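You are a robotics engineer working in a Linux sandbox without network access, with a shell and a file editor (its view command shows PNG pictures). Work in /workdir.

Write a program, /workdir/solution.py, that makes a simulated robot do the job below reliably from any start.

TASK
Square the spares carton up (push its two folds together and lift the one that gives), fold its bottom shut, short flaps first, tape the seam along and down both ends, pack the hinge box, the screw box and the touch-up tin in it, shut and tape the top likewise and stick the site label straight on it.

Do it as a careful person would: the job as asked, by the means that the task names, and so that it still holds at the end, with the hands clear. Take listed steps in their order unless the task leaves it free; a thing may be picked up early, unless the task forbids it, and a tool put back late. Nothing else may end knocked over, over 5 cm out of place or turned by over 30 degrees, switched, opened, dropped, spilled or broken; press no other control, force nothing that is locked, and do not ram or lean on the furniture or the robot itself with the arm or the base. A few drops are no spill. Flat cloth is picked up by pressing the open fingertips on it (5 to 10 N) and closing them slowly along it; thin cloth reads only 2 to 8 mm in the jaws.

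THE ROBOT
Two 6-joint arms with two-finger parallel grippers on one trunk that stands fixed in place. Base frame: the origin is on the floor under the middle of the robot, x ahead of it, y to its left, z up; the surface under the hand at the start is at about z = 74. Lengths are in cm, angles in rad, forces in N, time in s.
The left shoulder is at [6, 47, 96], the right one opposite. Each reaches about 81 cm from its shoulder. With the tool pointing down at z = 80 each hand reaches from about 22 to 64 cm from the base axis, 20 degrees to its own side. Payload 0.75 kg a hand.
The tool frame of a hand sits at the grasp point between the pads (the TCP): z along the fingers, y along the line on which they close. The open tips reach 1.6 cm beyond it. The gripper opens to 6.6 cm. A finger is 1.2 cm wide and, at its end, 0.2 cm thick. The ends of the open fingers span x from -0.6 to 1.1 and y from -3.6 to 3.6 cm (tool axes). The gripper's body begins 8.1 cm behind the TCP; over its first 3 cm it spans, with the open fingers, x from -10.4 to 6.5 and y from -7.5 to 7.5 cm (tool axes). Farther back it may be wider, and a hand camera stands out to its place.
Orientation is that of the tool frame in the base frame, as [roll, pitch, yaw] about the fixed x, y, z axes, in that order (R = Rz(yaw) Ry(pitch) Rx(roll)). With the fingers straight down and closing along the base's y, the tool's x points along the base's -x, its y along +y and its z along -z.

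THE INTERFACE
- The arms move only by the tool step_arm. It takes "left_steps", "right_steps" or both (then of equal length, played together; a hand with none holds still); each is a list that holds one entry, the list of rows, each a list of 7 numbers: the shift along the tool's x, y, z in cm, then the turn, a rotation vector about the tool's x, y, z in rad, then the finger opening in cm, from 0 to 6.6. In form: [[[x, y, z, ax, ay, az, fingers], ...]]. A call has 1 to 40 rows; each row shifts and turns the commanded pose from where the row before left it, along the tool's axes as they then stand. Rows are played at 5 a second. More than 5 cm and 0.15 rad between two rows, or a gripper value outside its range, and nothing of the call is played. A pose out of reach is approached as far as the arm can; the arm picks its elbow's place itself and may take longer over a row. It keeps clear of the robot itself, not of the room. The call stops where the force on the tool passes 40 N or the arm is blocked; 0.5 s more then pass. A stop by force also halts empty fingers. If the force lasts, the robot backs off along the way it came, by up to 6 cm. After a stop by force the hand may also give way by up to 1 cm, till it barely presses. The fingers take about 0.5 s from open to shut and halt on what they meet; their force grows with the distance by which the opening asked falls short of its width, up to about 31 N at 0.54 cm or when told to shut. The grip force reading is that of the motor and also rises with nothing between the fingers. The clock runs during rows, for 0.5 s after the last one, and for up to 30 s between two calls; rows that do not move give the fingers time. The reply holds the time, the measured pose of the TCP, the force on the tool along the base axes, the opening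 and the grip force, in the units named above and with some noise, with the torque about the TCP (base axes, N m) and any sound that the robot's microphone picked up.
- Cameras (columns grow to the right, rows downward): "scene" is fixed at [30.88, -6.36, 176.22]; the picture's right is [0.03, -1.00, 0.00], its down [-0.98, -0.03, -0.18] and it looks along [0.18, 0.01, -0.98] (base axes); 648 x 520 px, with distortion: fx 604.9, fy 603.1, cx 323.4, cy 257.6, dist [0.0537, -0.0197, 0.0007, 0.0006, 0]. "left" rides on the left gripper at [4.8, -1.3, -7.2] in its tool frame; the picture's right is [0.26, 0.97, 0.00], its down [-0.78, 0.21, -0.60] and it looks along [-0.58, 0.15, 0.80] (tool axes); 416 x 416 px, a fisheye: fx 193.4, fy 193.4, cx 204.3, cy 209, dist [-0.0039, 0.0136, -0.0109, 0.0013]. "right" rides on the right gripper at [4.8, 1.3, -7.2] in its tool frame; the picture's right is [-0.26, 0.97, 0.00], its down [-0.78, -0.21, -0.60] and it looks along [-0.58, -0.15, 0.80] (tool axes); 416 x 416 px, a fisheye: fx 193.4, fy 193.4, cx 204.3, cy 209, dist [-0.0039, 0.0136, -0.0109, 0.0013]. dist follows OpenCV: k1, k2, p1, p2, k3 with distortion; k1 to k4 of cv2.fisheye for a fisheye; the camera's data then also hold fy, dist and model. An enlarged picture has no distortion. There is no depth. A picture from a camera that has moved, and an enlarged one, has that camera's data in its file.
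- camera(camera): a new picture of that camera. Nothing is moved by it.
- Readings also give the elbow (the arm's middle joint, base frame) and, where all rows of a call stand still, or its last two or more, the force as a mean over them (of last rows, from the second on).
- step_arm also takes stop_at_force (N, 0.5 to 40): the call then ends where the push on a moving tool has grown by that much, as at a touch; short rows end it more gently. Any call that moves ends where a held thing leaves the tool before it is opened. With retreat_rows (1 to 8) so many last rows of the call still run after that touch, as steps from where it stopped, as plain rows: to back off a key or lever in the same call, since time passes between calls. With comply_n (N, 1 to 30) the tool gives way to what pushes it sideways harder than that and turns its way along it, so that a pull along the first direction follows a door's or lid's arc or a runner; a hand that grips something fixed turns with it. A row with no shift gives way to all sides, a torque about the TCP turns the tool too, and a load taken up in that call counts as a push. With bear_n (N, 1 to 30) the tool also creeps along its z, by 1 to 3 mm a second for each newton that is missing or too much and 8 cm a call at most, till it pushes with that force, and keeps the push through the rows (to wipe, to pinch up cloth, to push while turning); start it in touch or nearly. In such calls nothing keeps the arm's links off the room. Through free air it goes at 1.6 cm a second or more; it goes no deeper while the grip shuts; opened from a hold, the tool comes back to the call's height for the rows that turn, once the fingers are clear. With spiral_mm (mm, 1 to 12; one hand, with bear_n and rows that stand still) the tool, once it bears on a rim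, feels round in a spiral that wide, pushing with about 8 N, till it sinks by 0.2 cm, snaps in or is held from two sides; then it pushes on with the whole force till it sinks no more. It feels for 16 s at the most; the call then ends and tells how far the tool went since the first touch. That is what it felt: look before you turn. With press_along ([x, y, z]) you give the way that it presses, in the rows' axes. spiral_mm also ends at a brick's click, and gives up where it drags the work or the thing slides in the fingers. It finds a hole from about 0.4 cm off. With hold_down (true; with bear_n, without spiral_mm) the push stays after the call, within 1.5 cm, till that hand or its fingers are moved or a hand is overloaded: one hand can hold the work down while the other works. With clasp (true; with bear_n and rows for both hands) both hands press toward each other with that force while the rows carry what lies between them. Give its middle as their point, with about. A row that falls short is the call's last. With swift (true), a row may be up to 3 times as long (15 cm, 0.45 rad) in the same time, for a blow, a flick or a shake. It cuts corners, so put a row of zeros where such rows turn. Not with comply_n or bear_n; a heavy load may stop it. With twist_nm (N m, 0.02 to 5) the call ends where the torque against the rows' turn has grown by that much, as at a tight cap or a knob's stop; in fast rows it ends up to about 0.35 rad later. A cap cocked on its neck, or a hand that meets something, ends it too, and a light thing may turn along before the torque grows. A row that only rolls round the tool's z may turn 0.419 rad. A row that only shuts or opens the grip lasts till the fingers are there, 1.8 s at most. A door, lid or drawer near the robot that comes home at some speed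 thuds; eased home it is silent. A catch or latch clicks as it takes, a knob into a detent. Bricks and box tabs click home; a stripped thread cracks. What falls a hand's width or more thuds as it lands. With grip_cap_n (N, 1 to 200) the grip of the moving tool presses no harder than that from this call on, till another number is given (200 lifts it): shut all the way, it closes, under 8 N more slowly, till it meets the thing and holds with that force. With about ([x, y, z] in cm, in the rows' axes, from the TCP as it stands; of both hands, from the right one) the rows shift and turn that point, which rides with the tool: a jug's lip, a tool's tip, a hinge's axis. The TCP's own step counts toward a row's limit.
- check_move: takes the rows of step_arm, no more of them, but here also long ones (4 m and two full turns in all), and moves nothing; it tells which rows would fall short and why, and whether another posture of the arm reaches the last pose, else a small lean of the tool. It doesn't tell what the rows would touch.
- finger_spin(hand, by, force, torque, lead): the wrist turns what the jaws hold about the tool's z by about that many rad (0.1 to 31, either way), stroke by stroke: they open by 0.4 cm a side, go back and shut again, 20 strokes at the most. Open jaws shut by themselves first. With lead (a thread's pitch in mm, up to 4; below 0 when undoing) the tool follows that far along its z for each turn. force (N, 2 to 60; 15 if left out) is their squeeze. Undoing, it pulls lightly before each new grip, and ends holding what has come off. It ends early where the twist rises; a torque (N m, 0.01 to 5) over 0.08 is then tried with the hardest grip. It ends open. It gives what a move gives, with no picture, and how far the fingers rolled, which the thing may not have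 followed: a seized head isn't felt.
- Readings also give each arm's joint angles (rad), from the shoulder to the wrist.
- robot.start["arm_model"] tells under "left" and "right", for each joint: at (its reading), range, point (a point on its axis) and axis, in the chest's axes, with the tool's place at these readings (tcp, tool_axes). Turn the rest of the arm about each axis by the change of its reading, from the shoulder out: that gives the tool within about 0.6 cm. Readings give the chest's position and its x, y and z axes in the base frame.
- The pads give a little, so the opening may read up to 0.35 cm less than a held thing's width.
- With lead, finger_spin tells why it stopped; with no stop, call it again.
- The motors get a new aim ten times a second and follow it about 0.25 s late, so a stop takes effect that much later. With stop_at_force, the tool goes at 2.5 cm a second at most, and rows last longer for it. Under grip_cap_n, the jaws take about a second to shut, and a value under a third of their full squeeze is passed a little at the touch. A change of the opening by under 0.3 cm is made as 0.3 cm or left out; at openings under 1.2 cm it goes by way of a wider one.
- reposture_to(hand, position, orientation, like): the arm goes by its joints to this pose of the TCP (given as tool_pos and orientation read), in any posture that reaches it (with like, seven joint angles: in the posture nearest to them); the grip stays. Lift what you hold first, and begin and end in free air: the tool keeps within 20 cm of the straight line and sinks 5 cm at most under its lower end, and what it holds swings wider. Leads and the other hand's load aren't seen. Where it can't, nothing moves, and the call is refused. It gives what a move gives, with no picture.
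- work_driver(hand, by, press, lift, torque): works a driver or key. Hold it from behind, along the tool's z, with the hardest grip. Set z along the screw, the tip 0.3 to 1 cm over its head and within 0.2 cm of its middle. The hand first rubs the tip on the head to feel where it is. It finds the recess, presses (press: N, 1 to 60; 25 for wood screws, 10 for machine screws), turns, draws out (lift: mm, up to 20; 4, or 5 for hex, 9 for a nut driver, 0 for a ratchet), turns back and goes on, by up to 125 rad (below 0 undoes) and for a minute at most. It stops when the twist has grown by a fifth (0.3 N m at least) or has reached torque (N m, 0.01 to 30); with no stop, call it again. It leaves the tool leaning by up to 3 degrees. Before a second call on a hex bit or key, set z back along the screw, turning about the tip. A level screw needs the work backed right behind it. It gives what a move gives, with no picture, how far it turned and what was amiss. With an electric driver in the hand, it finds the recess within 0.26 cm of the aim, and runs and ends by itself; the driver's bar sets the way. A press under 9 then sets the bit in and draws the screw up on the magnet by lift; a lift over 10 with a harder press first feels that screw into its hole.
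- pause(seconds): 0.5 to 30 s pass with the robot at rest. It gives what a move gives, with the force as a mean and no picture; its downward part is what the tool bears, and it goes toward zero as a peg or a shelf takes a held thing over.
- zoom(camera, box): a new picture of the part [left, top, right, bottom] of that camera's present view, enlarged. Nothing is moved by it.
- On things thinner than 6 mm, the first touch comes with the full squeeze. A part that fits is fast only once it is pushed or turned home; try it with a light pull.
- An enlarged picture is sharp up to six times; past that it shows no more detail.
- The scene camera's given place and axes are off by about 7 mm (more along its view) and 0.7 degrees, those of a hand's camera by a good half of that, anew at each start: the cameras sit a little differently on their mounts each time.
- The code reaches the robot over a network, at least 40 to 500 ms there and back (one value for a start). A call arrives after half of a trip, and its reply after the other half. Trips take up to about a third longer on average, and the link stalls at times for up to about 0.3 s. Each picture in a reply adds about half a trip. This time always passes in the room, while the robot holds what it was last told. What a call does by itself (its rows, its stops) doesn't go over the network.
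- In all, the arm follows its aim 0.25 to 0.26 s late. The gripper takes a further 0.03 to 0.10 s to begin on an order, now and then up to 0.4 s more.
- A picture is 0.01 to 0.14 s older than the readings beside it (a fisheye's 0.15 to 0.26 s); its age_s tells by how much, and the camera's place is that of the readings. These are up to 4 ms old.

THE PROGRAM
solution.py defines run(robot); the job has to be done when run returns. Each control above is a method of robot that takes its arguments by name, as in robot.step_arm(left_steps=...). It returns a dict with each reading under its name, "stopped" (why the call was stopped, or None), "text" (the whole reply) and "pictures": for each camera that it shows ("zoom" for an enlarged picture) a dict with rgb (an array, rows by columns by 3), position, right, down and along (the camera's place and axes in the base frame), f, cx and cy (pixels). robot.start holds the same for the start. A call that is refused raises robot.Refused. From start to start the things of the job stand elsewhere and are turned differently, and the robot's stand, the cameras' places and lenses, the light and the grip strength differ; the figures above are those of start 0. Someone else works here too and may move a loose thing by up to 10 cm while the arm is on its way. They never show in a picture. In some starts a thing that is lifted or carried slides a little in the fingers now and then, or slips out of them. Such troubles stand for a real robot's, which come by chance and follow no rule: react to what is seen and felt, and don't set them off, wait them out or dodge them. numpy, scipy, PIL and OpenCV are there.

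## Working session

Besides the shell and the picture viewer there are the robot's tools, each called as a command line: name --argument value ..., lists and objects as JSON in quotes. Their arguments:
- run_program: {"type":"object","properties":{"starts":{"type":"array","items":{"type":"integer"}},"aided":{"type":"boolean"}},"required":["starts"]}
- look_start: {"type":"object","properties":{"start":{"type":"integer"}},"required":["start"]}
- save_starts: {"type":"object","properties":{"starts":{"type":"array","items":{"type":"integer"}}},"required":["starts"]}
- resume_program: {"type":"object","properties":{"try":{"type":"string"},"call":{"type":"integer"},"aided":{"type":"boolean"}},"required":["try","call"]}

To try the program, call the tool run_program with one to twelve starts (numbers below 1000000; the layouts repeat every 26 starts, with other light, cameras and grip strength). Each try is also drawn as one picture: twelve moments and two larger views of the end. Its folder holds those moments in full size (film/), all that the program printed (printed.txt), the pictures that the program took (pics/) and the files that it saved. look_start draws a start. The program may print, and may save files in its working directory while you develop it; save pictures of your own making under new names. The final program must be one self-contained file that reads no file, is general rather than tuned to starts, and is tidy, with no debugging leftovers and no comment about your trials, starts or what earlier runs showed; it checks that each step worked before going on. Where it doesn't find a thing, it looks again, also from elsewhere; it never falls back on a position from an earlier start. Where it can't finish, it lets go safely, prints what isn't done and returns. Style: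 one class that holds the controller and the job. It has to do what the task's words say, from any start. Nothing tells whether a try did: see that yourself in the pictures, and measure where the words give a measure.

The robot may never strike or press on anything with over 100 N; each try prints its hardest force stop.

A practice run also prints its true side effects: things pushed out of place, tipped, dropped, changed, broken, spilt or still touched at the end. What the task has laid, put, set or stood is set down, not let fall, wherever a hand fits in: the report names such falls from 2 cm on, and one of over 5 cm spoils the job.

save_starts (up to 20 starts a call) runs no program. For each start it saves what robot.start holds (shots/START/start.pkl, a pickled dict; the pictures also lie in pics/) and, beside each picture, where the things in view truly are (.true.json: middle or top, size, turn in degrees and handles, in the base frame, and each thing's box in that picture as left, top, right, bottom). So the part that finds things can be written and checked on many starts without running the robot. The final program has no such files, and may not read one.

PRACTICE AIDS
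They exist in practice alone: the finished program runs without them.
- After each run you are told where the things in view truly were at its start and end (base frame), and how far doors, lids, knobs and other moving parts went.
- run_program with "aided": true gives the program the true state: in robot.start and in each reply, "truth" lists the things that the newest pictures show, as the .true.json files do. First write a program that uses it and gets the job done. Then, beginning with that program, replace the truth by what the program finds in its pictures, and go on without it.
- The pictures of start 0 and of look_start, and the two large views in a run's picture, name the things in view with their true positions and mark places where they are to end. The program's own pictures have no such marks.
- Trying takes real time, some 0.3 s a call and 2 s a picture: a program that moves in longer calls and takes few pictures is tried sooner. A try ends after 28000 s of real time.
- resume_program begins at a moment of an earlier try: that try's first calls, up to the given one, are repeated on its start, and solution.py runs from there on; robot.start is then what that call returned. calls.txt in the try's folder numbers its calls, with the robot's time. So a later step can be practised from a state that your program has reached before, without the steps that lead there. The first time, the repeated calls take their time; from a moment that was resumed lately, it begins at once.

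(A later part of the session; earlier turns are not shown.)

run_program --starts '[729876,78964,585385,494111,215265,813443,375139,77319,608238,762454,411101,807378]'

```text
start 729876: the program ran to its end; ended at 1272 s after 531 calls; force stops 0; side effects: none; picture: runs/152_start729876/film.png
truly, at the start (base frame, cm): spares carton middle [43.7, -11.3, 74.2], turned -75.0 degrees; hinge box middle [44.7, 18.5, 75.8], turned -83.0 degrees; spares carton inside top [39.4, -12.5, 82.8], turned -75.0 degrees; screw box middle [32.5, 13.8, 75.9], turned -46.0 degrees; touch-up tin middle [32.6, 22.9, 76.0], turned 87.0 degrees; site label middle [58.8, 15.1, 81.5], turned -97.0 degrees; spares carton front bottom flap middle [34.6, -13.8, 74.2], turned to 0.0 degrees (shut 90.0, open 0.0); spares carton left bottom flap middle [34.1, -10.3, 74.9], turned to 0.0 degrees (shut 90.0, open 0.0); spares carton back bottom flap middle [39.1, -30.2, 75.2], turned to 0.0 degrees (shut 90.0, open 0.0); spares carton left wall middle [42.7, -7.9, 74.9], turned to 2.0 degrees (shut 90.0, open 0.0); spares carton back wall middle [48.1, -27.7, 75.2], turned to 178.0 degrees (shut 90.0, open 0.0); spares carton left top flap middle [51.4, -5.5, 74.9], turned to 0.0 degrees (shut 90.0, open 0.0); spares carton front top flap middle [52.7, -8.8, 74.2], turned to 0.0 degrees (shut 90.0, open 0.0); label feeder middle [61.4, 14.8, 77.7], turned -97.0 degrees; spares carton back top flap middle [57.2, -25.2, 75.2], turned to 0.0 degrees (shut 90.0, open 0.0); red tape gun middle [57.5, -47.0, 76.9], turned 7.0 degrees
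truly, at the end (base frame, cm): spares carton middle [36.2, -18.8, 79.2], turned 146.0 degrees; site label middle [43.8, -7.8, 84.5], turned -124.0 degrees; spares carton front top flap middle [38.6, -15.2, 84.3], turned to 90.1 degrees (shut 90.0, open 0.0); spares carton left top flap middle [47.4, -15.8, 83.9], turned to 90.0 degrees (shut 90.0, open 0.0); spares carton right top flap middle [34.4, -7.0, 83.9], turned to 90.0 degrees (shut 90.0, open 0.0); spares carton left wall middle [51.0, -18.1, 79.2], turned to 88.6 degrees (shut 90.0, open 0.0)
truly, parts that move: spares carton front bottom flap turns from 90 (shut) to 0 (open) degrees: 0 at the start, -2.6 to 90.3 on the way, 90 at the end; spares carton left bottom flap turns from 90 (shut) to 0 (open) degrees: 0 at the start, -17.4 to 138.9 on the way, 89.7 at the end; spares carton back bottom flap turns from 90 (shut) to 0 (open) degrees: 0 at the start, -0.5 to 90.3 on the way, 90 at the end; spares carton left wall turns from 90 (shut) to 0 (open) degrees: 2 at the start, 2 to 135 on the way, 88.6 at the end; spares carton back wall turns from 90 (shut) to 0 (open) degrees: 178 at the start, 45 to 178 on the way, 91.4 at the end; spares carton left top flap turns from 90 (shut) to 0 (open) degrees: 0 at the start, 0 to 129.9 on the way, 90 at the end; spares carton front top flap turns from 90 (shut) to 0 (open) degrees: 0 at the start, -1.5 to 90.3 on the way, 90.1 at the end; spares carton back top flap turns from 90 (shut) to 0 (open) degrees: 0 at the start, -1.2 to 90.3 on the way, 90.3 at the end
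The carton is packed, taped and labelled.

start 78964: the program ran to its end; ended at 1132 s after 554 calls; force stops 0; side effects: none; picture: runs/152_start78964/film.png
truly, at the start (base frame, cm): spares carton middle [35.9, -10.1, 74.2], turned -82.0 degrees; hinge box middle [44.5, 35.7, 75.8], turned 156.0 degrees; spares carton inside top [31.5, -10.7, 82.8], turned -82.0 degrees; screw box middle [32.9, 20.2, 75.9], turned -94.0 degrees; touch-up tin middle [55.7, 9.8, 76.0], turned 86.0 degrees; site label middle [53.5, 21.7, 81.5], turned -96.0 degrees; label feeder middle [56.1, 21.4, 77.7], turned -96.0 degrees; spares carton left bottom flap middle [26.6, -7.8, 74.9], turned to 0.0 degrees (shut 90.0, open 0.0); spares carton left wall middle [35.5, -6.6, 74.9], turned to 2.0 degrees (shut 90.0, open 0.0); spares carton front bottom flap middle [26.6, -11.4, 74.2], turned to 0.0 degrees (shut 90.0, open 0.0); spares carton left top flap middle [44.4, -5.5, 74.9], turned to 0.0 degrees (shut 90.0, open 0.0); spares carton front top flap middle [45.2, -8.9, 74.2], turned to 0.0 degrees (shut 90.0, open 0.0); spares carton back bottom flap middle [28.9, -28.2, 75.2], turned to 0.0 degrees (shut 90.0, open 0.0); spares carton back wall middle [38.2, -27.0, 75.2], turned to 178.0 degrees (shut 90.0, open 0.0); spares carton back top flap middle [47.5, -25.7, 75.2], turned to 0.0 degrees (shut 90.0, open 0.0)
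truly, at the end (base frame, cm): spares carton middle [34.6, -19.3, 79.2], turned 144.0 degrees; site label middle [41.9, -9.0, 84.5], turned -125.0 degrees; spares carton front top flap middle [37.1, -15.8, 84.3], turned to 90.1 degrees (shut 90.0, open 0.0); red tape gun middle [46.4, -47.5, 76.9], turned 27.0 degrees; spares carton left top flap middle [45.7, -16.8, 83.9], turned to 90.0 degrees (shut 90.0, open 0.0); spares carton left wall middle [49.3, -19.2, 79.2], turned to 87.8 degrees (shut 90.0, open 0.0); spares carton right top flap middle [33.1, -7.4, 83.9], turned to 90.0 degrees (shut 90.0, open 0.0); spares carton back top flap middle [41.7, -8.4, 84.3], turned to 90.3 degrees (shut 90.0, open 0.0)
truly, parts that move: spares carton left bottom flap turns from 90 (shut) to 0 (open) degrees: 0 at the start, -19.5 to 137 on the way, 89.7 at the end; spares carton left wall turns from 90 (shut) to 0 (open) degrees: 2 at the start, 2 to 135 on the way, 87.8 at the end; spares carton front bottom flap turns from 90 (shut) to 0 (open) degrees: 0 at the start, -2.6 to 90.3 on the way, 90 at the end; spares carton left top flap turns from 90 (shut) to 0 (open) degrees: 0 at the start, -0.2 to 129.8 on the way, 90 at the end; spares carton front top flap turns from 90 (shut) to 0 (open) degrees: 0 at the start, -2.4 to 90.3 on the way, 90.1 at the end; spares carton back bottom flap turns from 90 (shut) to 0 (open) degrees: 0 at the start, -0.3 to 90.3 on the way, 90 at the end; spares carton back wall turns from 90 (shut) to 0 (open) degrees: 178 at the start, 45 to 178 on the way, 92.2 at the end; spares carton back top flap turns from 90 (shut) to 0 (open) degrees: 0 at the start, -1.6 to 90.3 on the way, 90.3 at the end
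Trying again, as a move ended early: stopped in row 4 (left hand): the held thing left the tool; the commanded pose is now the measured one.
Trying again, as a move ended early: stopped in row 5 (left hand): the held thing left the tool; the commanded pose is now the measured one.
The carton is packed, taped and labelled.

start 585385: the program ran to its end; ended at 1121 s after 536 calls; force stops 0; side effects: none; picture: runs/152_start585385/film.png
truly, at the start (base frame, cm): hinge box middle [43.1, 3.4, 75.8], turned 21.0 degrees; spares carton inside top [40.5, -16.5, 82.8], turned -90.0 degrees; screw box middle [30.5, -0.3, 75.9], turned -119.0 degrees; touch-up tin middle [29.7, 16.7, 76.0], turned 47.0 degrees; site label middle [55.5, 8.0, 81.5], turned -90.0 degrees; spares carton front bottom flap middle [35.6, -16.5, 74.2], turned to 0.0 degrees (shut 90.0, open 0.0); spares carton left wall middle [45.0, -13.0, 74.9], turned to 2.0 degrees (shut 90.0, open 0.0); spares carton left bottom flap middle [36.0, -13.0, 74.9], turned to 0.0 degrees (shut 90.0, open 0.0); spares carton back wall middle [45.0, -33.5, 75.2], turned to 178.0 degrees (shut 90.0, open 0.0); spares carton back bottom flap middle [35.6, -33.5, 75.2], turned to 0.0 degrees (shut 90.0, open 0.0); spares carton front top flap middle [54.4, -16.5, 74.2], turned to 0.0 degrees (shut 90.0, open 0.0); spares carton left top flap middle [54.0, -13.0, 74.9], turned to 0.0 degrees (shut 90.0, open 0.0); spares carton back top flap middle [54.4, -33.5, 75.2], turned to 0.0 degrees (shut 90.0, open 0.0); label feeder middle [58.1, 8.0, 77.7], turned -90.0 degrees; carton leaflet middle [79.9, -25.0, 87.3], turned -90.0 degrees; red tape gun middle [45.9, -58.3, 76.9], turned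 5.0 degrees
truly, at the end (base frame, cm): spares carton middle [35.9, -24.1, 79.2], turned 148.0 degrees; site label middle [42.9, -13.2, 84.5], turned -122.0 degrees; spares carton front top flap middle [38.2, -20.4, 84.3], turned to 90.1 degrees (shut 90.0, open 0.0); spares carton left top flap middle [46.8, -20.8, 83.9], turned to 90.0 degrees (shut 90.0, open 0.0); spares carton right top flap middle [33.6, -12.3, 83.9], turned to 90.0 degrees (shut 90.0, open 0.0); spares carton back top flap middle [42.2, -12.7, 84.3], turned to 90.3 degrees (shut 90.0, open 0.0); red tape gun middle [45.8, -58.0, 76.9], turned 5.0 degrees; spares carton left wall middle [50.6, -22.9, 79.2], turned to 87.9 degrees (shut 90.0, open 0.0); spares carton right wall middle [29.8, -10.1, 79.2], turned to 87.9 degrees (shut 90.0, open 0.0)
truly, parts that move: spares carton front bottom flap turns from 90 (shut) to 0 (open) degrees: 0 at the start, -2.1 to 90.3 on the way, 90 at the end; spares carton left wall turns from 90 (shut) to 0 (open) degrees: 2 at the start, 2 to 135 on the way, 87.9 at the end; spares carton left bottom flap turns from 90 (shut) to 0 (open) degrees: 0 at the start, -18 to 140.7 on the way, 89.7 at the end; spares carton back wall turns from 90 (shut) to 0 (open) degrees: 178 at the start, 45 to 178 on the way, 92.1 at the end; spares carton back bottom flap turns from 90 (shut) to 0 (open) degrees: 0 at the start, -0.4 to 90.3 on the way, 90 at the end; spares carton front top flap turns from 90 (shut) to 0 (open) degrees: 0 at the start, -4.1 to 90.3 on the way, 90.1 at the end; spares carton left top flap turns from 90 (shut) to 0 (open) degrees: 0 at the start, 0 to 129.9 on the way, 90 at the end; spares carton back top flap turns from 90 (shut)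 to 0 (open) degrees: 0 at the start, -0.9 to 90.3 on the way, 90.3 at the end
The carton is packed, taped and labelled.

start 494111: the program ran to its end; ended at 1229 s after 547 calls; force stops 0; side effects: none; picture: runs/152_start494111/film.png
truly, at the start (base frame, cm): hinge box middle [43.2, 15.8, 75.8], turned 116.0 degrees; spares carton inside top [43.5, -13.4, 82.8], turned -99.0 degrees; screw box middle [29.9, 6.6, 75.9], turned -31.0 degrees; touch-up tin middle [31.5, 23.5, 76.0], turned -74.0 degrees; site label middle [55.5, 13.0, 81.5], turned -90.0 degrees; spares carton left bottom flap middle [39.6, -9.2, 74.9], turned to 0.0 degrees (shut 90.0, open 0.0); spares carton front bottom flap middle [38.7, -12.6, 74.2], turned to 0.0 degrees (shut 90.0, open 0.0); spares carton left wall middle [48.5, -10.6, 74.9], turned to 2.0 degrees (shut 90.0, open 0.0); spares carton back bottom flap middle [35.9, -29.3, 75.2], turned to 0.0 degrees (shut 90.0, open 0.0); spares carton back wall middle [45.2, -30.8, 75.2], turned to 178.0 degrees (shut 90.0, open 0.0); spares carton left top flap middle [57.4, -12.0, 74.9], turned to 0.0 degrees (shut 90.0, open 0.0); spares carton front top flap middle [57.2, -15.6, 74.2], turned to 0.0 degrees (shut 90.0, open 0.0); label feeder middle [58.1, 13.0, 77.7], turned -90.0 degrees; spares carton back top flap middle [54.5, -32.3, 75.2], turned to 0.0 degrees (shut 90.0, open 0.0); carton leaflet middle [79.9, -20.0, 87.3], turned -90.0 degrees; red tape gun middle [45.9, -53.3, 76.9], turned 5.0 degrees
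truly, at the end (base frame, cm): spares carton middle [37.1, -18.7, 79.2], turned 147.0 degrees; site label middle [44.4, -8.0, 84.5], turned -124.0 degrees; spares carton front top flap middle [39.5, -15.1, 84.3], turned to 90.1 degrees (shut 90.0, open 0.0); red tape gun middle [46.2, -53.1, 76.9], turned 5.0 degrees; spares carton left top flap middle [48.1, -15.7, 83.9], turned to 90.0 degrees (shut 90.0, open 0.0); spares carton right top flap middle [35.1, -6.9, 83.9], turned to 90.0 degrees (shut 90.0, open 0.0); spares carton left wall middle [51.8, -17.9, 79.2], turned to 87.9 degrees (shut 90.0, open 0.0); spares carton back top flap middle [43.7, -7.4, 84.3], turned to 90.3 degrees (shut 90.0, open 0.0)
truly, parts that move: spares carton left bottom flap turns from 90 (shut) to 0 (open) degrees: 0 at the start, -16.2 to 135.9 on the way, 89.7 at the end; spares carton front bottom flap turns from 90 (shut) to 0 (open) degrees: 0 at the start, -2.3 to 90.3 on the way, 90 at the end; spares carton left wall turns from 90 (shut) to 0 (open) degrees: 2 at the start, 2 to 135 on the way, 87.9 at the end; spares carton back bottom flap turns from 90 (shut) to 0 (open) degrees: 0 at the start, -1.4 to 90.3 on the way, 90 at the end; spares carton back wall turns from 90 (shut) to 0 (open) degrees: 178 at the start, 45 to 178 on the way, 92.1 at the end; spares carton left top flap turns from 90 (shut) to 0 (open) degrees: 0 at the start, 0 to 129.8 on the way, 90 at the end; spares carton front top flap turns from 90 (shut) to 0 (open) degrees: 0 at the start, -3.6 to 90.3 on the way, 90.1 at the end; spares carton back top flap turns from 90 (shut) to 0 (open) degrees: 0 at the start, -0.8 to 90.3 on the way, 90.3 at the end
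The carton is packed, taped and labelled.

start 215265: the program ran to its end; ended at 1366 s after 572 calls; force stops 1, the hardest at 40 N; side effects: none; picture: runs/152_start215265/film.png
truly, at the start (base frame, cm): hinge box middle [43.4, 10.5, 75.8], turned 118.0 degrees; spares carton inside top [39.6, -15.2, 82.8], turned -102.0 degrees; screw box middle [31.7, 4.6, 75.9], turned 148.0 degrees; touch-up tin middle [32.2, 16.3, 76.0], turned 82.0 degrees; site label middle [62.6, 4.6, 81.5], turned -55.0 degrees; spares carton left bottom flap middle [35.9, -10.9, 74.9], turned to 0.0 degrees (shut 90.0, open 0.0); spares carton front bottom flap middle [34.8, -14.2, 74.2], turned to 0.0 degrees (shut 90.0, open 0.0); spares carton left wall middle [44.7, -12.7, 74.9], turned to 2.0 degrees (shut 90.0, open 0.0); spares carton back bottom flap middle [31.3, -30.8, 75.2], turned to 0.0 degrees (shut 90.0, open 0.0); spares carton back wall middle [40.5, -32.8, 75.2], turned to 178.0 degrees (shut 90.0, open 0.0); spares carton left top flap middle [53.5, -14.6, 74.9], turned to 0.0 degrees (shut 90.0, open 0.0); spares carton front top flap middle [53.2, -18.1, 74.2], turned to 0.0 degrees (shut 90.0, open 0.0); spares carton back top flap middle [49.6, -34.7, 75.2], turned to 0.0 degrees (shut 90.0, open 0.0); label feeder middle [64.7, 6.1, 77.7], turned -55.0 degrees
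truly, at the end (base frame, cm): spares carton middle [30.4, -28.2, 79.2], turned 139.0 degrees; site label middle [39.3, -18.5, 84.5], turned -130.0 degrees; spares carton front top flap middle [33.3, -24.9, 84.3], turned to 90.1 degrees (shut 90.0, open 0.0); spares carton left top flap middle [42.2, -26.8, 83.9], turned to 90.0 degrees (shut 90.0, open 0.0); spares carton left wall middle [45.4, -29.6, 79.2], turned to 90.4 degrees (shut 90.0, open 0.0); spares carton back top flap middle [39.1, -18.4, 84.3], turned to 90.3 degrees (shut 90.0, open 0.0); red tape gun middle [56.1, -56.8, 76.9], turned 0.0 degrees; spares carton right top flap middle [30.2, -16.5, 83.9], turned to 90.0 degrees (shut 90.0, open 0.0)
truly, parts that move: spares carton left bottom flap turns from 90 (shut) to 0 (open) degrees: 0 at the start, -17.5 to 140.1 on the way, 89.7 at the end; spares carton front bottom flap turns from 90 (shut) to 0 (open) degrees: 0 at the start, -2.4 to 90.3 on the way, 90 at the end; spares carton left wall turns from 90 (shut) to 0 (open) degrees: 2 at the start, 2 to 135 on the way, 90.4 at the end; spares carton back bottom flap turns from 90 (shut) to 0 (open) degrees: 0 at the start, 0 to 90.3 on the way, 90 at the end; spares carton back wall turns from 90 (shut) to 0 (open) degrees: 178 at the start, 45 to 178 on the way, 89.6 at the end; spares carton left top flap turns from 90 (shut) to 0 (open) degrees: 0 at the start, 0 to 130 on the way, 90 at the end; spares carton front top flap turns from 90 (shut) to 0 (open) degrees: 0 at the start, -2.2 to 90.3 on the way, 90.1 at the end; spares carton back top flap turns from 90 (shut) to 0 (open) degrees: 0 at the start, -3.5 to 90.3 on the way, 90.3 at the end
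Trying again, as a move ended early: stopped in row 4 (left hand): the force on the tool passed its limit at 40 N (the readings are from after the stop); the commanded pose is now the measured one.
The carton is packed, taped and labelled.

start 813443: the program ran to its end; ended at 1178 s after 558 calls; force stops 0; side effects: none; picture: runs/152_start813443/film.png
truly, at the start (base frame, cm): hinge box middle [43.2, 15.8, 75.8], turned 116.0 degrees; spares carton inside top [43.5, -13.4, 82.8], turned -99.0 degrees; screw box middle [29.9, 6.6, 75.9], turned -31.0 degrees; touch-up tin middle [31.5, 23.5, 76.0], turned -74.0 degrees; site label middle [55.5, 13.0, 81.5], turned -90.0 degrees; spares carton left bottom flap middle [39.6, -9.2, 74.9], turned to 0.0 degrees (shut 90.0, open 0.0); spares carton front bottom flap middle [38.7, -12.6, 74.2], turned to 0.0 degrees (shut 90.0, open 0.0); spares carton left wall middle [48.5, -10.6, 74.9], turned to 2.0 degrees (shut 90.0, open 0.0); spares carton back bottom flap middle [35.9, -29.3, 75.2], turned to 0.0 degrees (shut 90.0, open 0.0); spares carton back wall middle [45.2, -30.8, 75.2], turned to 178.0 degrees (shut 90.0, open 0.0); spares carton left top flap middle [57.4, -12.0, 74.9], turned to 0.0 degrees (shut 90.0, open 0.0); spares carton front top flap middle [57.2, -15.6, 74.2], turned to 0.0 degrees (shut 90.0, open 0.0); spares carton back top flap middle [54.5, -32.3, 75.2], turned to 0.0 degrees (shut 90.0, open 0.0); label feeder middle [58.1, 13.0, 77.7], turned -90.0 degrees
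truly, at the end (base frame, cm): spares carton middle [36.6, -18.7, 79.2], turned 147.0 degrees; site label middle [43.7, -8.2, 84.5], turned -124.0 degrees; spares carton front top flap middle [39.0, -15.1, 84.3], turned to 90.1 degrees (shut 90.0, open 0.0); red tape gun middle [45.9, -53.6, 76.9], turned 5.0 degrees; spares carton left top flap middle [47.6, -15.8, 83.9], turned to 90.0 degrees (shut 90.0, open 0.0); spares carton right top flap middle [34.6, -6.9, 83.9], turned to 90.0 degrees (shut 90.0, open 0.0); spares carton left wall middle [51.3, -18.0, 79.2], turned to 87.9 degrees (shut 90.0, open 0.0); spares carton back top flap middle [43.2, -7.5, 84.3], turned to 90.3 degrees (shut 90.0, open 0.0)
truly, parts that move: spares carton left bottom flap turns from 90 (shut) to 0 (open) degrees: 0 at the start, -18.7 to 135.6 on the way, 89.7 at the end; spares carton front bottom flap turns from 90 (shut) to 0 (open) degrees: 0 at the start, -2.4 to 90.3 on the way, 90 at the end; spares carton left wall turns from 90 (shut) to 0 (open) degrees: 2 at the start, 2 to 135 on the way, 87.9 at the end; spares carton back bottom flap turns from 90 (shut) to 0 (open) degrees: 0 at the start, -0.9 to 90.3 on the way, 90 at the end; spares carton back wall turns from 90 (shut) to 0 (open) degrees: 178 at the start, 45 to 178 on the way, 92.1 at the end; spares carton left top flap turns from 90 (shut) to 0 (open) degrees: 0 at the start, 0 to 129.9 on the way, 90 at the end; spares carton front top flap turns from 90 (shut) to 0 (open) degrees: 0 at the start, -3.1 to 90.3 on the way, 90.1 at the end; spares carton back top flap turns from 90 (shut) to 0 (open) degrees: 0 at the start, -0.9 to 90.3 on the way, 90.3 at the end
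Trying again, as a move ended early: stopped in row 5 (left hand): the held thing left the tool; the commanded pose is now the measured one.
Trying again, as the gun has slipped.
The carton is packed, taped and labelled.

start 375139: the program ran to its end; ended at 1237 s after 545 calls; force stops 0; side effects: none; picture: runs/152_start375139/film.png
truly, at the start (base frame, cm): hinge box middle [43.4, 10.5, 75.8], turned 118.0 degrees; spares carton inside top [39.6, -15.2, 82.8], turned -102.0 degrees; screw box middle [31.7, 4.6, 75.9], turned 148.0 degrees; touch-up tin middle [32.2, 16.3, 76.0], turned 82.0 degrees; site label middle [62.6, 4.6, 81.5], turned -55.0 degrees; spares carton left bottom flap middle [35.9, -10.9, 74.9], turned to 0.0 degrees (shut 90.0, open 0.0); spares carton front bottom flap middle [34.8, -14.2, 74.2], turned to 0.0 degrees (shut 90.0, open 0.0); spares carton left wall middle [44.7, -12.7, 74.9], turned to 2.0 degrees (shut 90.0, open 0.0); spares carton back bottom flap middle [31.3, -30.8, 75.2], turned to 0.0 degrees (shut 90.0, open 0.0); spares carton back wall middle [40.5, -32.8, 75.2], turned to 178.0 degrees (shut 90.0, open 0.0); spares carton left top flap middle [53.5, -14.6, 74.9], turned to 0.0 degrees (shut 90.0, open 0.0); spares carton front top flap middle [53.2, -18.1, 74.2], turned to 0.0 degrees (shut 90.0, open 0.0); spares carton back top flap middle [49.6, -34.7, 75.2], turned to 0.0 degrees (shut 90.0, open 0.0); carton leaflet middle [70.5, -26.5, 87.3], turned -92.0 degrees
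truly, at the end (base frame, cm): spares carton middle [32.3, -33.8, 79.2], turned 141.0 degrees; site label middle [41.0, -23.6, 84.5], turned -128.0 degrees; spares carton front top flap middle [35.1, -30.4, 84.3], turned to 90.1 degrees (shut 90.0, open 0.0); spares carton left top flap middle [43.7, -32.0, 83.9], turned to 90.0 degrees (shut 90.0, open 0.0); spares carton left wall middle [47.1, -34.6, 79.2], turned to 88.8 degrees (shut 90.0, open 0.0); spares carton back top flap middle [40.3, -23.4, 84.3], turned to 90.3 degrees (shut 90.0, open 0.0); spares carton right top flap middle [31.6, -21.9, 83.9], turned to 90.0 degrees (shut 90.0, open 0.0); red tape gun middle [55.7, -56.8, 76.9], turned 0.0 degrees
truly, parts that move: spares carton left bottom flap turns from 90 (shut) to 0 (open) degrees: 0 at the start, -17.1 to 139.8 on the way, 89.7 at the end; spares carton front bottom flap turns from 90 (shut) to 0 (open) degrees: 0 at the start, -3.3 to 90.3 on the way, 90 at the end; spares carton left wall turns from 90 (shut) to 0 (open) degrees: 2 at the start, 2 to 135 on the way, 88.8 at the end; spares carton back bottom flap turns from 90 (shut) to 0 (open) degrees: 0 at the start, -0.5 to 90.3 on the way, 90 at the end; spares carton back wall turns from 90 (shut) to 0 (open) degrees: 178 at the start, 45 to 178 on the way, 91.2 at the end; spares carton left top flap turns from 90 (shut) to 0 (open) degrees: 0 at the start, 0 to 129.9 on the way, 90 at the end; spares carton front top flap turns from 90 (shut) to 0 (open) degrees: 0 at the start, -2.1 to 90.3 on the way, 90.1 at the end; spares carton back top flap turns from 90 (shut) to 0 (open) degrees: 0 at the start, -0.1 to 90.3 on the way, 90.3 at the end
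The carton is packed, taped and labelled.

start 77319: the program ran to its end; ended at 1136 s after 540 calls; force stops 0; side effects: none; picture: runs/152_start77319/film.png
truly, at the start (base frame, cm): hinge box middle [43.1, 3.4, 75.8], turned 21.0 degrees; spares carton inside top [40.5, -16.5, 82.8], turned -90.0 degrees; screw box middle [30.5, -0.3, 75.9], turned -119.0 degrees; touch-up tin middle [29.7, 16.7, 76.0], turned 47.0 degrees; site label middle [55.5, 8.0, 81.5], turned -90.0 degrees; spares carton left bottom flap middle [36.0, -13.0, 74.9], turned to 0.0 degrees (shut 90.0, open 0.0); label feeder middle [58.1, 8.0, 77.7], turned -90.0 degrees; spares carton left wall middle [45.0, -13.0, 74.9], turned to 2.0 degrees (shut 90.0, open 0.0); spares carton front bottom flap middle [35.6, -16.5, 74.2], turned to 0.0 degrees (shut 90.0, open 0.0); spares carton back bottom flap middle [35.6, -33.5, 75.2], turned to 0.0 degrees (shut 90.0, open 0.0); spares carton back wall middle [45.0, -33.5, 75.2], turned to 178.0 degrees (shut 90.0, open 0.0); spares carton left top flap middle [54.0, -13.0, 74.9], turned to 0.0 degrees (shut 90.0, open 0.0); spares carton front top flap middle [54.4, -16.5, 74.2], turned to 0.0 degrees (shut 90.0, open 0.0); spares carton back top flap middle [54.4, -33.5, 75.2], turned to 0.0 degrees (shut 90.0, open 0.0)
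truly, at the end (base frame, cm): spares carton middle [36.4, -23.8, 79.2], turned 148.0 degrees; site label middle [43.3, -12.8, 84.5], turned -122.0 degrees; spares carton front top flap middle [38.7, -20.1, 84.3], turned to 90.1 degrees (shut 90.0, open 0.0); spares carton left top flap middle [47.4, -20.5, 83.9], turned to 90.0 degrees (shut 90.0, open 0.0); spares carton right top flap middle [34.1, -12.0, 83.9], turned to 90.0 degrees (shut 90.0, open 0.0); red tape gun middle [45.8, -58.5, 76.9], turned 4.0 degrees; spares carton back top flap middle [42.8, -12.4, 84.3], turned to 90.3 degrees (shut 90.0, open 0.0); spares carton left wall middle [51.1, -22.6, 79.2], turned to 88.0 degrees (shut 90.0, open 0.0); spares carton right wall middle [30.4, -9.8, 79.2], turned to 88.0 degrees (shut 90.0, open 0.0)
truly, parts that move: spares carton left bottom flap turns from 90 (shut) to 0 (open) degrees: 0 at the start, -19.6 to 137.8 on the way, 89.7 at the end; spares carton left wall turns from 90 (shut) to 0 (open) degrees: 2 at the start, 2 to 135 on the way, 88 at the end; spares carton front bottom flap turns from 90 (shut) to 0 (open) degrees: 0 at the start, -3.3 to 90.3 on the way, 90 at the end; spares carton back bottom flap turns from 90 (shut) to 0 (open) degrees: 0 at the start, -0.2 to 90.3 on the way, 90 at the end; spares carton back wall turns from 90 (shut) to 0 (open) degrees: 178 at the start, 45 to 178 on the way, 92 at the end; spares carton left top flap turns from 90 (shut) to 0 (open) degrees: 0 at the start, 0 to 129.8 on the way, 90 at the end; spares carton front top flap turns from 90 (shut) to 0 (open) degrees: 0 at the start, -1.8 to 90.3 on the way, 90.1 at the end; spares carton back top flap turns from 90 (shut) to 0 (open) degrees: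 0 at the start, -3.4 to 90.3 on the way, 90.3 at the end
The carton is packed, taped and labelled.

start 608238: the program ran to its end; ended at 1128 s after 533 calls; force stops 0; side effects: none; picture: runs/152_start608238/film.png
truly, at the start (base frame, cm): spares carton middle [50.0, -6.5, 74.2], turned -90.0 degrees; hinge box middle [48.0, 17.5, 75.8], turned -87.0 degrees; spares carton inside top [45.5, -6.5, 82.8], turned -90.0 degrees; screw box middle [34.1, 11.5, 75.9], turned 170.0 degrees; touch-up tin middle [48.4, 30.3, 76.0], turned -25.0 degrees; site label middle [60.5, 18.0, 81.5], turned -90.0 degrees; spares carton front bottom flap middle [40.6, -6.5, 74.2], turned to 0.0 degrees (shut 90.0, open 0.0); spares carton left bottom flap middle [41.0, -3.0, 74.9], turned to 0.0 degrees (shut 90.0, open 0.0); spares carton back bottom flap middle [40.6, -23.5, 75.2], turned to 0.0 degrees (shut 90.0, open 0.0); spares carton left wall middle [50.0, -3.0, 74.9], turned to 2.0 degrees (shut 90.0, open 0.0); spares carton back wall middle [50.0, -23.5, 75.2], turned to 178.0 degrees (shut 90.0, open 0.0); label feeder middle [63.1, 18.0, 77.7], turned -90.0 degrees; spares carton left top flap middle [59.0, -3.0, 74.9], turned to 0.0 degrees (shut 90.0, open 0.0); spares carton front top flap middle [59.4, -6.5, 74.2], turned to 0.0 degrees (shut 90.0, open 0.0); spares carton back top flap middle [59.4, -23.5, 75.2], turned to 0.0 degrees (shut 90.0, open 0.0)
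truly, at the end (base frame, cm): spares carton middle [36.3, -18.5, 79.2], turned 146.0 degrees; site label middle [43.9, -7.8, 84.5], turned -123.0 degrees; spares carton front top flap middle [38.7, -14.9, 84.3], turned to 90.1 degrees (shut 90.0, open 0.0); red tape gun middle [50.6, -48.2, 76.9], turned 10.0 degrees; spares carton left top flap middle [47.6, -15.6, 83.9], turned to 90.0 degrees (shut 90.0, open 0.0); spares carton right top flap middle [34.5, -6.9, 83.9], turned to 90.0 degrees (shut 90.0, open 0.0); spares carton back top flap middle [43.4, -7.6, 84.3], turned to 90.3 degrees (shut 90.0, open 0.0)
truly, parts that move: spares carton front bottom flap turns from 90 (shut) to 0 (open) degrees: 0 at the start, -4.1 to 90.3 on the way, 90 at the end; spares carton left bottom flap turns from 90 (shut) to 0 (open) degrees: 0 at the start, -17.7 to 137.8 on the way, 89.7 at the end; spares carton back bottom flap turns from 90 (shut) to 0 (open) degrees: 0 at the start, -0.7 to 90.3 on the way, 90 at the end; spares carton left wall turns from 90 (shut) to 0 (open) degrees: 2 at the start, 2 to 135 on the way, 89.7 at the end; spares carton back wall turns from 90 (shut) to 0 (open) degrees: 178 at the start, 45 to 178 on the way, 90.3 at the end; spares carton left top flap turns from 90 (shut) to 0 (open) degrees: 0 at the start, 0 to 129.8 on the way, 90 at the end; spares carton front top flap turns from 90 (shut) to 0 (open) degrees: 0 at the start, -2.1 to 90.3 on the way, 90.1 at the end; spares carton back top flap turns from 90 (shut) to 0 (open) degrees: 0 at the start, -4.5 to 90.3 on the way, 90.3 at the end
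Trying again, as the hinge box is not in the jaws.
The carton is packed, taped and labelled.

start 762454: the program ran to its end; ended at 1127 s after 551 calls; force stops 0; side effects: none; picture: runs/152_start762454/film.png
truly, at the start (base frame, cm): spares carton middle [43.7, -11.3, 74.2], turned -75.0 degrees; hinge box middle [44.7, 18.5, 75.8], turned -83.0 degrees; spares carton inside top [39.4, -12.5, 82.8], turned -75.0 degrees; screw box middle [32.5, 13.8, 75.9], turned -46.0 degrees; touch-up tin middle [32.6, 22.9, 76.0], turned 87.0 degrees; site label middle [58.8, 15.1, 81.5], turned -97.0 degrees; spares carton left bottom flap middle [34.1, -10.3, 74.9], turned to 0.0 degrees (shut 90.0, open 0.0); spares carton front bottom flap middle [34.6, -13.8, 74.2], turned to 0.0 degrees (shut 90.0, open 0.0); spares carton left wall middle [42.7, -7.9, 74.9], turned to 2.0 degrees (shut 90.0, open 0.0); spares carton left top flap middle [51.4, -5.5, 74.9], turned to 0.0 degrees (shut 90.0, open 0.0); spares carton back bottom flap middle [39.1, -30.2, 75.2], turned to 0.0 degrees (shut 90.0, open 0.0); spares carton front top flap middle [52.7, -8.8, 74.2], turned to 0.0 degrees (shut 90.0, open 0.0); spares carton back wall middle [48.1, -27.7, 75.2], turned to 178.0 degrees (shut 90.0, open 0.0); label feeder middle [61.4, 14.8, 77.7], turned -97.0 degrees; spares carton back top flap middle [57.2, -25.2, 75.2], turned to 0.0 degrees (shut 90.0, open 0.0)
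truly, at the end (base frame, cm): spares carton middle [36.4, -19.1, 79.2], turned 146.0 degrees; site label middle [43.9, -8.3, 84.5], turned -124.0 degrees; spares carton front top flap middle [38.9, -15.5, 84.3], turned to 90.1 degrees (shut 90.0, open 0.0); spares carton left top flap middle [47.5, -16.3, 83.9], turned to 90.0 degrees (shut 90.0, open 0.0); spares carton left wall middle [51.1, -18.6, 79.2], turned to 88.0 degrees (shut 90.0, open 0.0); spares carton right top flap middle [34.7, -7.2, 83.9], turned to 90.0 degrees (shut 90.0, open 0.0); spares carton back top flap middle [43.3, -8.0, 84.3], turned to 90.3 degrees (shut 90.0, open 0.0)
truly, parts that move: spares carton left bottom flap turns from 90 (shut) to 0 (open) degrees: 0 at the start, -16.5 to 137.8 on the way, 89.7 at the end; spares carton front bottom flap turns from 90 (shut) to 0 (open) degrees: 0 at the start, -1.5 to 90.3 on the way, 90 at the end; spares carton left wall turns from 90 (shut) to 0 (open) degrees: 2 at the start, 2 to 135 on the way, 88 at the end; spares carton left top flap turns from 90 (shut) to 0 (open) degrees: 0 at the start, 0 to 129.8 on the way, 90 at the end; spares carton back bottom flap turns from 90 (shut) to 0 (open) degrees: 0 at the start, -0.5 to 90.3 on the way, 90 at the end; spares carton front top flap turns from 90 (shut) to 0 (open) degrees: 0 at the start, -2.8 to 90.3 on the way, 90.1 at the end; spares carton back wall turns from 90 (shut) to 0 (open) degrees: 178 at the start, 45 to 178 on the way, 92 at the end; spares carton back top flap turns from 90 (shut) to 0 (open) degrees: 0 at the start, -0.9 to 90.3 on the way, 90.3 at the end
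Trying again, as the gun has slipped.
The carton is packed, taped and labelled.

start 411101: the program ran to its end; ended at 1231 s after 541 calls; force stops 0; side effects: none; picture: runs/152_start411101/film.png
truly, at the start (base frame, cm): hinge box middle [44.3, 14.7, 75.8], turned 9.0 degrees; spares carton inside top [42.6, -7.9, 82.8], turned -85.0 degrees; screw box middle [46.6, 26.7, 75.9], turned 173.0 degrees; touch-up tin middle [30.2, 13.4, 76.0], turned 10.0 degrees; site label middle [61.9, 16.9, 81.5], turned -109.0 degrees; spares carton left bottom flap middle [37.8, -4.8, 74.9], turned to 0.0 degrees (shut 90.0, open 0.0); spares carton front bottom flap middle [37.7, -8.3, 74.2], turned to 0.0 degrees (shut 90.0, open 0.0); spares carton left wall middle [46.7, -4.0, 74.9], turned to 2.0 degrees (shut 90.0, open 0.0); spares carton back bottom flap middle [39.1, -25.2, 75.2], turned to 0.0 degrees (shut 90.0, open 0.0); spares carton back wall middle [48.5, -24.4, 75.2], turned to 178.0 degrees (shut 90.0, open 0.0); spares carton left top flap middle [55.7, -3.2, 74.9], turned to 0.0 degrees (shut 90.0, open 0.0); spares carton right bottom flap middle [39.8, -28.7, 74.5], turned to -0.0 degrees (shut 90.0, open 0.0); spares carton front top flap middle [56.4, -6.7, 74.2], turned to 0.0 degrees (shut 90.0, open 0.0); spares carton right wall middle [48.8, -27.9, 74.5], turned to 2.0 degrees (shut 90.0, open 0.0); spares carton back top flap middle [57.8, -23.6, 75.2], turned to 0.0 degrees (shut 90.0, open 0.0); spares carton right top flap middle [57.8, -27.1, 74.5], turned to -0.0 degrees (shut 90.0, open 0.0)
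truly, at the end (base frame, cm): spares carton middle [34.5, -19.7, 79.2], turned 141.0 degrees; site label middle [42.8, -9.5, 84.5], turned -129.0 degrees; red tape gun middle [45.8, -47.3, 76.9], turned 32.0 degrees
truly, parts that move: spares carton left bottom flap turns from 90 (shut) to 0 (open) degrees: 0 at the start, -17.5 to 139.2 on the way, 89.7 at the end; spares carton front bottom flap turns from 90 (shut) to 0 (open) degrees: 0 at the start, -3.2 to 90.3 on the way, 90 at the end; spares carton left wall turns from 90 (shut) to 0 (open) degrees: 2 at the start, 2 to 135 on the way, 87.9 at the end; spares carton back bottom flap turns from 90 (shut) to 0 (open) degrees: 0 at the start, -0.8 to 90.3 on the way, 90 at the end; spares carton back wall turns from 90 (shut) to 0 (open) degrees: 178 at the start, 45 to 178 on the way, 92.1 at the end; spares carton left top flap turns from 90 (shut) to 0 (open) degrees: 0 at the start, 0 to 129.8 on the way, 90 at the end; spares carton right bottom flap turns from 90 (shut) to 0 (open) degrees: -0 at the start, -17.4 to 135.5 on the way, 89.7 at the end; spares carton front top flap turns from 90 (shut) to 0 (open) degrees: 0 at the start, -2 to 90.3 on the way, 90.1 at the end
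The carton is packed, taped and labelled.

start 807378: the program ran to its end; ended at 1236 s after 535 calls; force stops 0; side effects: none; picture: runs/152_start807378/film.png
truly, at the start (base frame, cm): spares carton middle [50.0, -11.5, 74.2], turned -90.0 degrees; hinge box middle [45.9, 22.0, 75.8], turned -91.0 degrees; spares carton inside top [45.5, -11.5, 82.8], turned -90.0 degrees; screw box middle [46.3, 9.3, 75.9], turned -115.0 degrees; touch-up tin middle [33.6, 8.6, 76.0], turned -113.0 degrees; site label middle [60.5, 13.0, 81.5], turned -90.0 degrees; spares carton front bottom flap middle [40.6, -11.5, 74.2], turned to 0.0 degrees (shut 90.0, open 0.0); spares carton left bottom flap middle [41.0, -8.0, 74.9], turned to 0.0 degrees (shut 90.0, open 0.0); spares carton back bottom flap middle [40.6, -28.5, 75.2], turned to 0.0 degrees (shut 90.0, open 0.0); spares carton left wall middle [50.0, -8.0, 74.9], turned to 2.0 degrees (shut 90.0, open 0.0); spares carton back wall middle [50.0, -28.5, 75.2], turned to 178.0 degrees (shut 90.0, open 0.0); spares carton front top flap middle [59.4, -11.5, 74.2], turned to 0.0 degrees (shut 90.0, open 0.0); spares carton left top flap middle [59.0, -8.0, 74.9], turned to 0.0 degrees (shut 90.0, open 0.0); spares carton back top flap middle [59.4, -28.5, 75.2], turned to 0.0 degrees (shut 90.0, open 0.0); label feeder middle [63.1, 13.0, 77.7], turned -90.0 degrees; red tape gun middle [50.9, -53.3, 76.9], turned 5.0 degrees
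truly, at the end (base frame, cm): spares carton middle [35.6, -18.9, 79.2], turned 145.0 degrees; site label middle [43.4, -8.1, 84.5], turned -125.0 degrees; spares carton front top flap middle [38.0, -15.4, 84.3], turned to 90.1 degrees (shut 90.0, open 0.0); spares carton left top flap middle [46.7, -16.2, 83.9], turned to 90.0 degrees (shut 90.0, open 0.0); red tape gun middle [50.7, -53.3, 76.9], turned 5.0 degrees; spares carton left wall middle [50.3, -18.6, 79.2], turned to 88.0 degrees (shut 90.0, open 0.0); spares carton right top flap middle [33.9, -7.0, 83.9], turned to 90.0 degrees (shut 90.0, open 0.0)
truly, parts that move: spares carton front bottom flap turns from 90 (shut) to 0 (open) degrees: 0 at the start, -2.5 to 90.3 on the way, 90 at the end; spares carton left bottom flap turns from 90 (shut) to 0 (open) degrees: 0 at the start, -16.5 to 139.2 on the way, 89.7 at the end; spares carton back bottom flap turns from 90 (shut) to 0 (open) degrees: 0 at the start, -0.5 to 90.3 on the way, 90 at the end; spares carton left wall turns from 90 (shut) to 0 (open) degrees: 2 at the start, 2 to 135 on the way, 88 at the end; spares carton back wall turns from 90 (shut) to 0 (open) degrees: 178 at the start, 45 to 178 on the way, 92 at the end; spares carton front top flap turns from 90 (shut) to 0 (open) degrees: 0 at the start, -2.9 to 90.3 on the way, 90.1 at the end; spares carton left top flap turns from 90 (shut) to 0 (open) degrees: 0 at the start, 0 to 129.8 on the way, 90 at the end; spares carton back top flap turns from 90 (shut) to 0 (open) degrees: 0 at the start, -1.3 to 90.3 on the way, 90.3 at the end
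The carton is packed, taped and labelled.
```

```bash
cd /workdir; cat ends.py; cat tails.py; python3 ends.py 152; cp /tmp/a.png /tmp/ends.png; python3 tails.py 152; cp /tmp/a.png /tmp/tails.png; ls runs/152_start78964
```

```text
"""ends.py RUN : end of each try (film camera), cropped round the carton -> /tmp/a.png"""
import sys,glob,cv2,numpy as np
ims=[]
for d in sorted(glob.glob(f'/workdir/runs/{sys.argv[1]}_start*')):
    im=cv2.imread(sorted(glob.glob(d+'/film/*.png'))[-1]); F=cv2.imread(d+'/film.png')[600:,:640].astype(int)
    hsv=cv2.cvtColor(im,cv2.COLOR_BGR2HSV)
    prev=cv2.imread(sorted(glob.glob(d+'/film/*.png'))[0])
    m=((hsv[...,0]>8)&(hsv[...,0]<22)&(hsv[...,1]>90)&(hsv[...,2]>60)).astype(np.uint8); m=cv2.morphologyEx(m,cv2.MORPH_CLOSE,np.ones((15,15)))
    n,l,st,c=cv2.connectedComponentsWithStats(m); H,W=m.shape
    k=max(range(1,n),key=lambda k:min(st[k,4],9000)-30*np.hypot(*(c[k]-[W/2,H/2])))
    x,y=np.clip(c[k].astype(int),(100,100),(W-100,H-100)); o=cv2.resize(im[y-100:y+100,x-100:x+100],None,fx=1.7,fy=1.7,interpolation=cv2.INTER_CUBIC)
    o=np.clip(255*(o/255.)**.75,0,255).astype(np.uint8); cv2.putText(o,d.split('start')[1],(3,14),0,.5,(0,255,255)); ims.append(o)
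while len(ims)%4: ims.append(0*ims[0])
cv2.imwrite('/tmp/a.png',np.vstack([np.hstack(ims[i:i+4]) for i in range(0,len(ims),4)]))
"""tails.py RUN : the close views of both ends after each taping (last of bottom, last of top) -> /tmp/a.png"""
import sys,glob,cv2,json,numpy as np
rows=[]
for d in sorted(glob.glob(f'/workdir/runs/{sys.argv[1]}_start*')):
    fs=sorted(glob.glob(d+'/pics/*.png'),key=lambda f:int(f.split('/')[-1].split('_')[0])); n=[int(f.split('/')[-1].split('_')[0]) for f in fs]; armed=False; got={}
    for i in range(1,len(fs)-2):
        if n[i]-n[i-1]>26: armed=True
        if armed and 'left' in fs[i] and 'right' in fs[i+1]:
            got[json.load(open(fs[i][:-3]+'json'))['position'][2]>104]=(fs[i],fs[i+1]); armed=False
    ims=[]
    for k in (True,False):
        for f in got.get(k,(None,None)):
            o=np.zeros((170,170,3),np.uint8) if f is None else cv2.resize(cv2.imread(f)[20:290,70:340],(170,170),interpolation=cv2.INTER_AREA)
            ims.append(np.uint8(255*(o/255.)**.7))
    r=np.ascontiguousarray(np.pad(np.hstack(ims),((0,3),(0,8),(0,0)))); cv2.putText(r,d.split('start')[1],(3,14),0,.5,(0,255,255)); rows.append(r)
if len(rows)%2: rows.append(0*rows[0])
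cv2.imwrite('/tmp/a.png',np.vstack([np.hstack(rows[i:i+2]) for i in range(0,len(rows),2)]))
calls.txt
film
film.png
pics
printed.txt
solution.py
```

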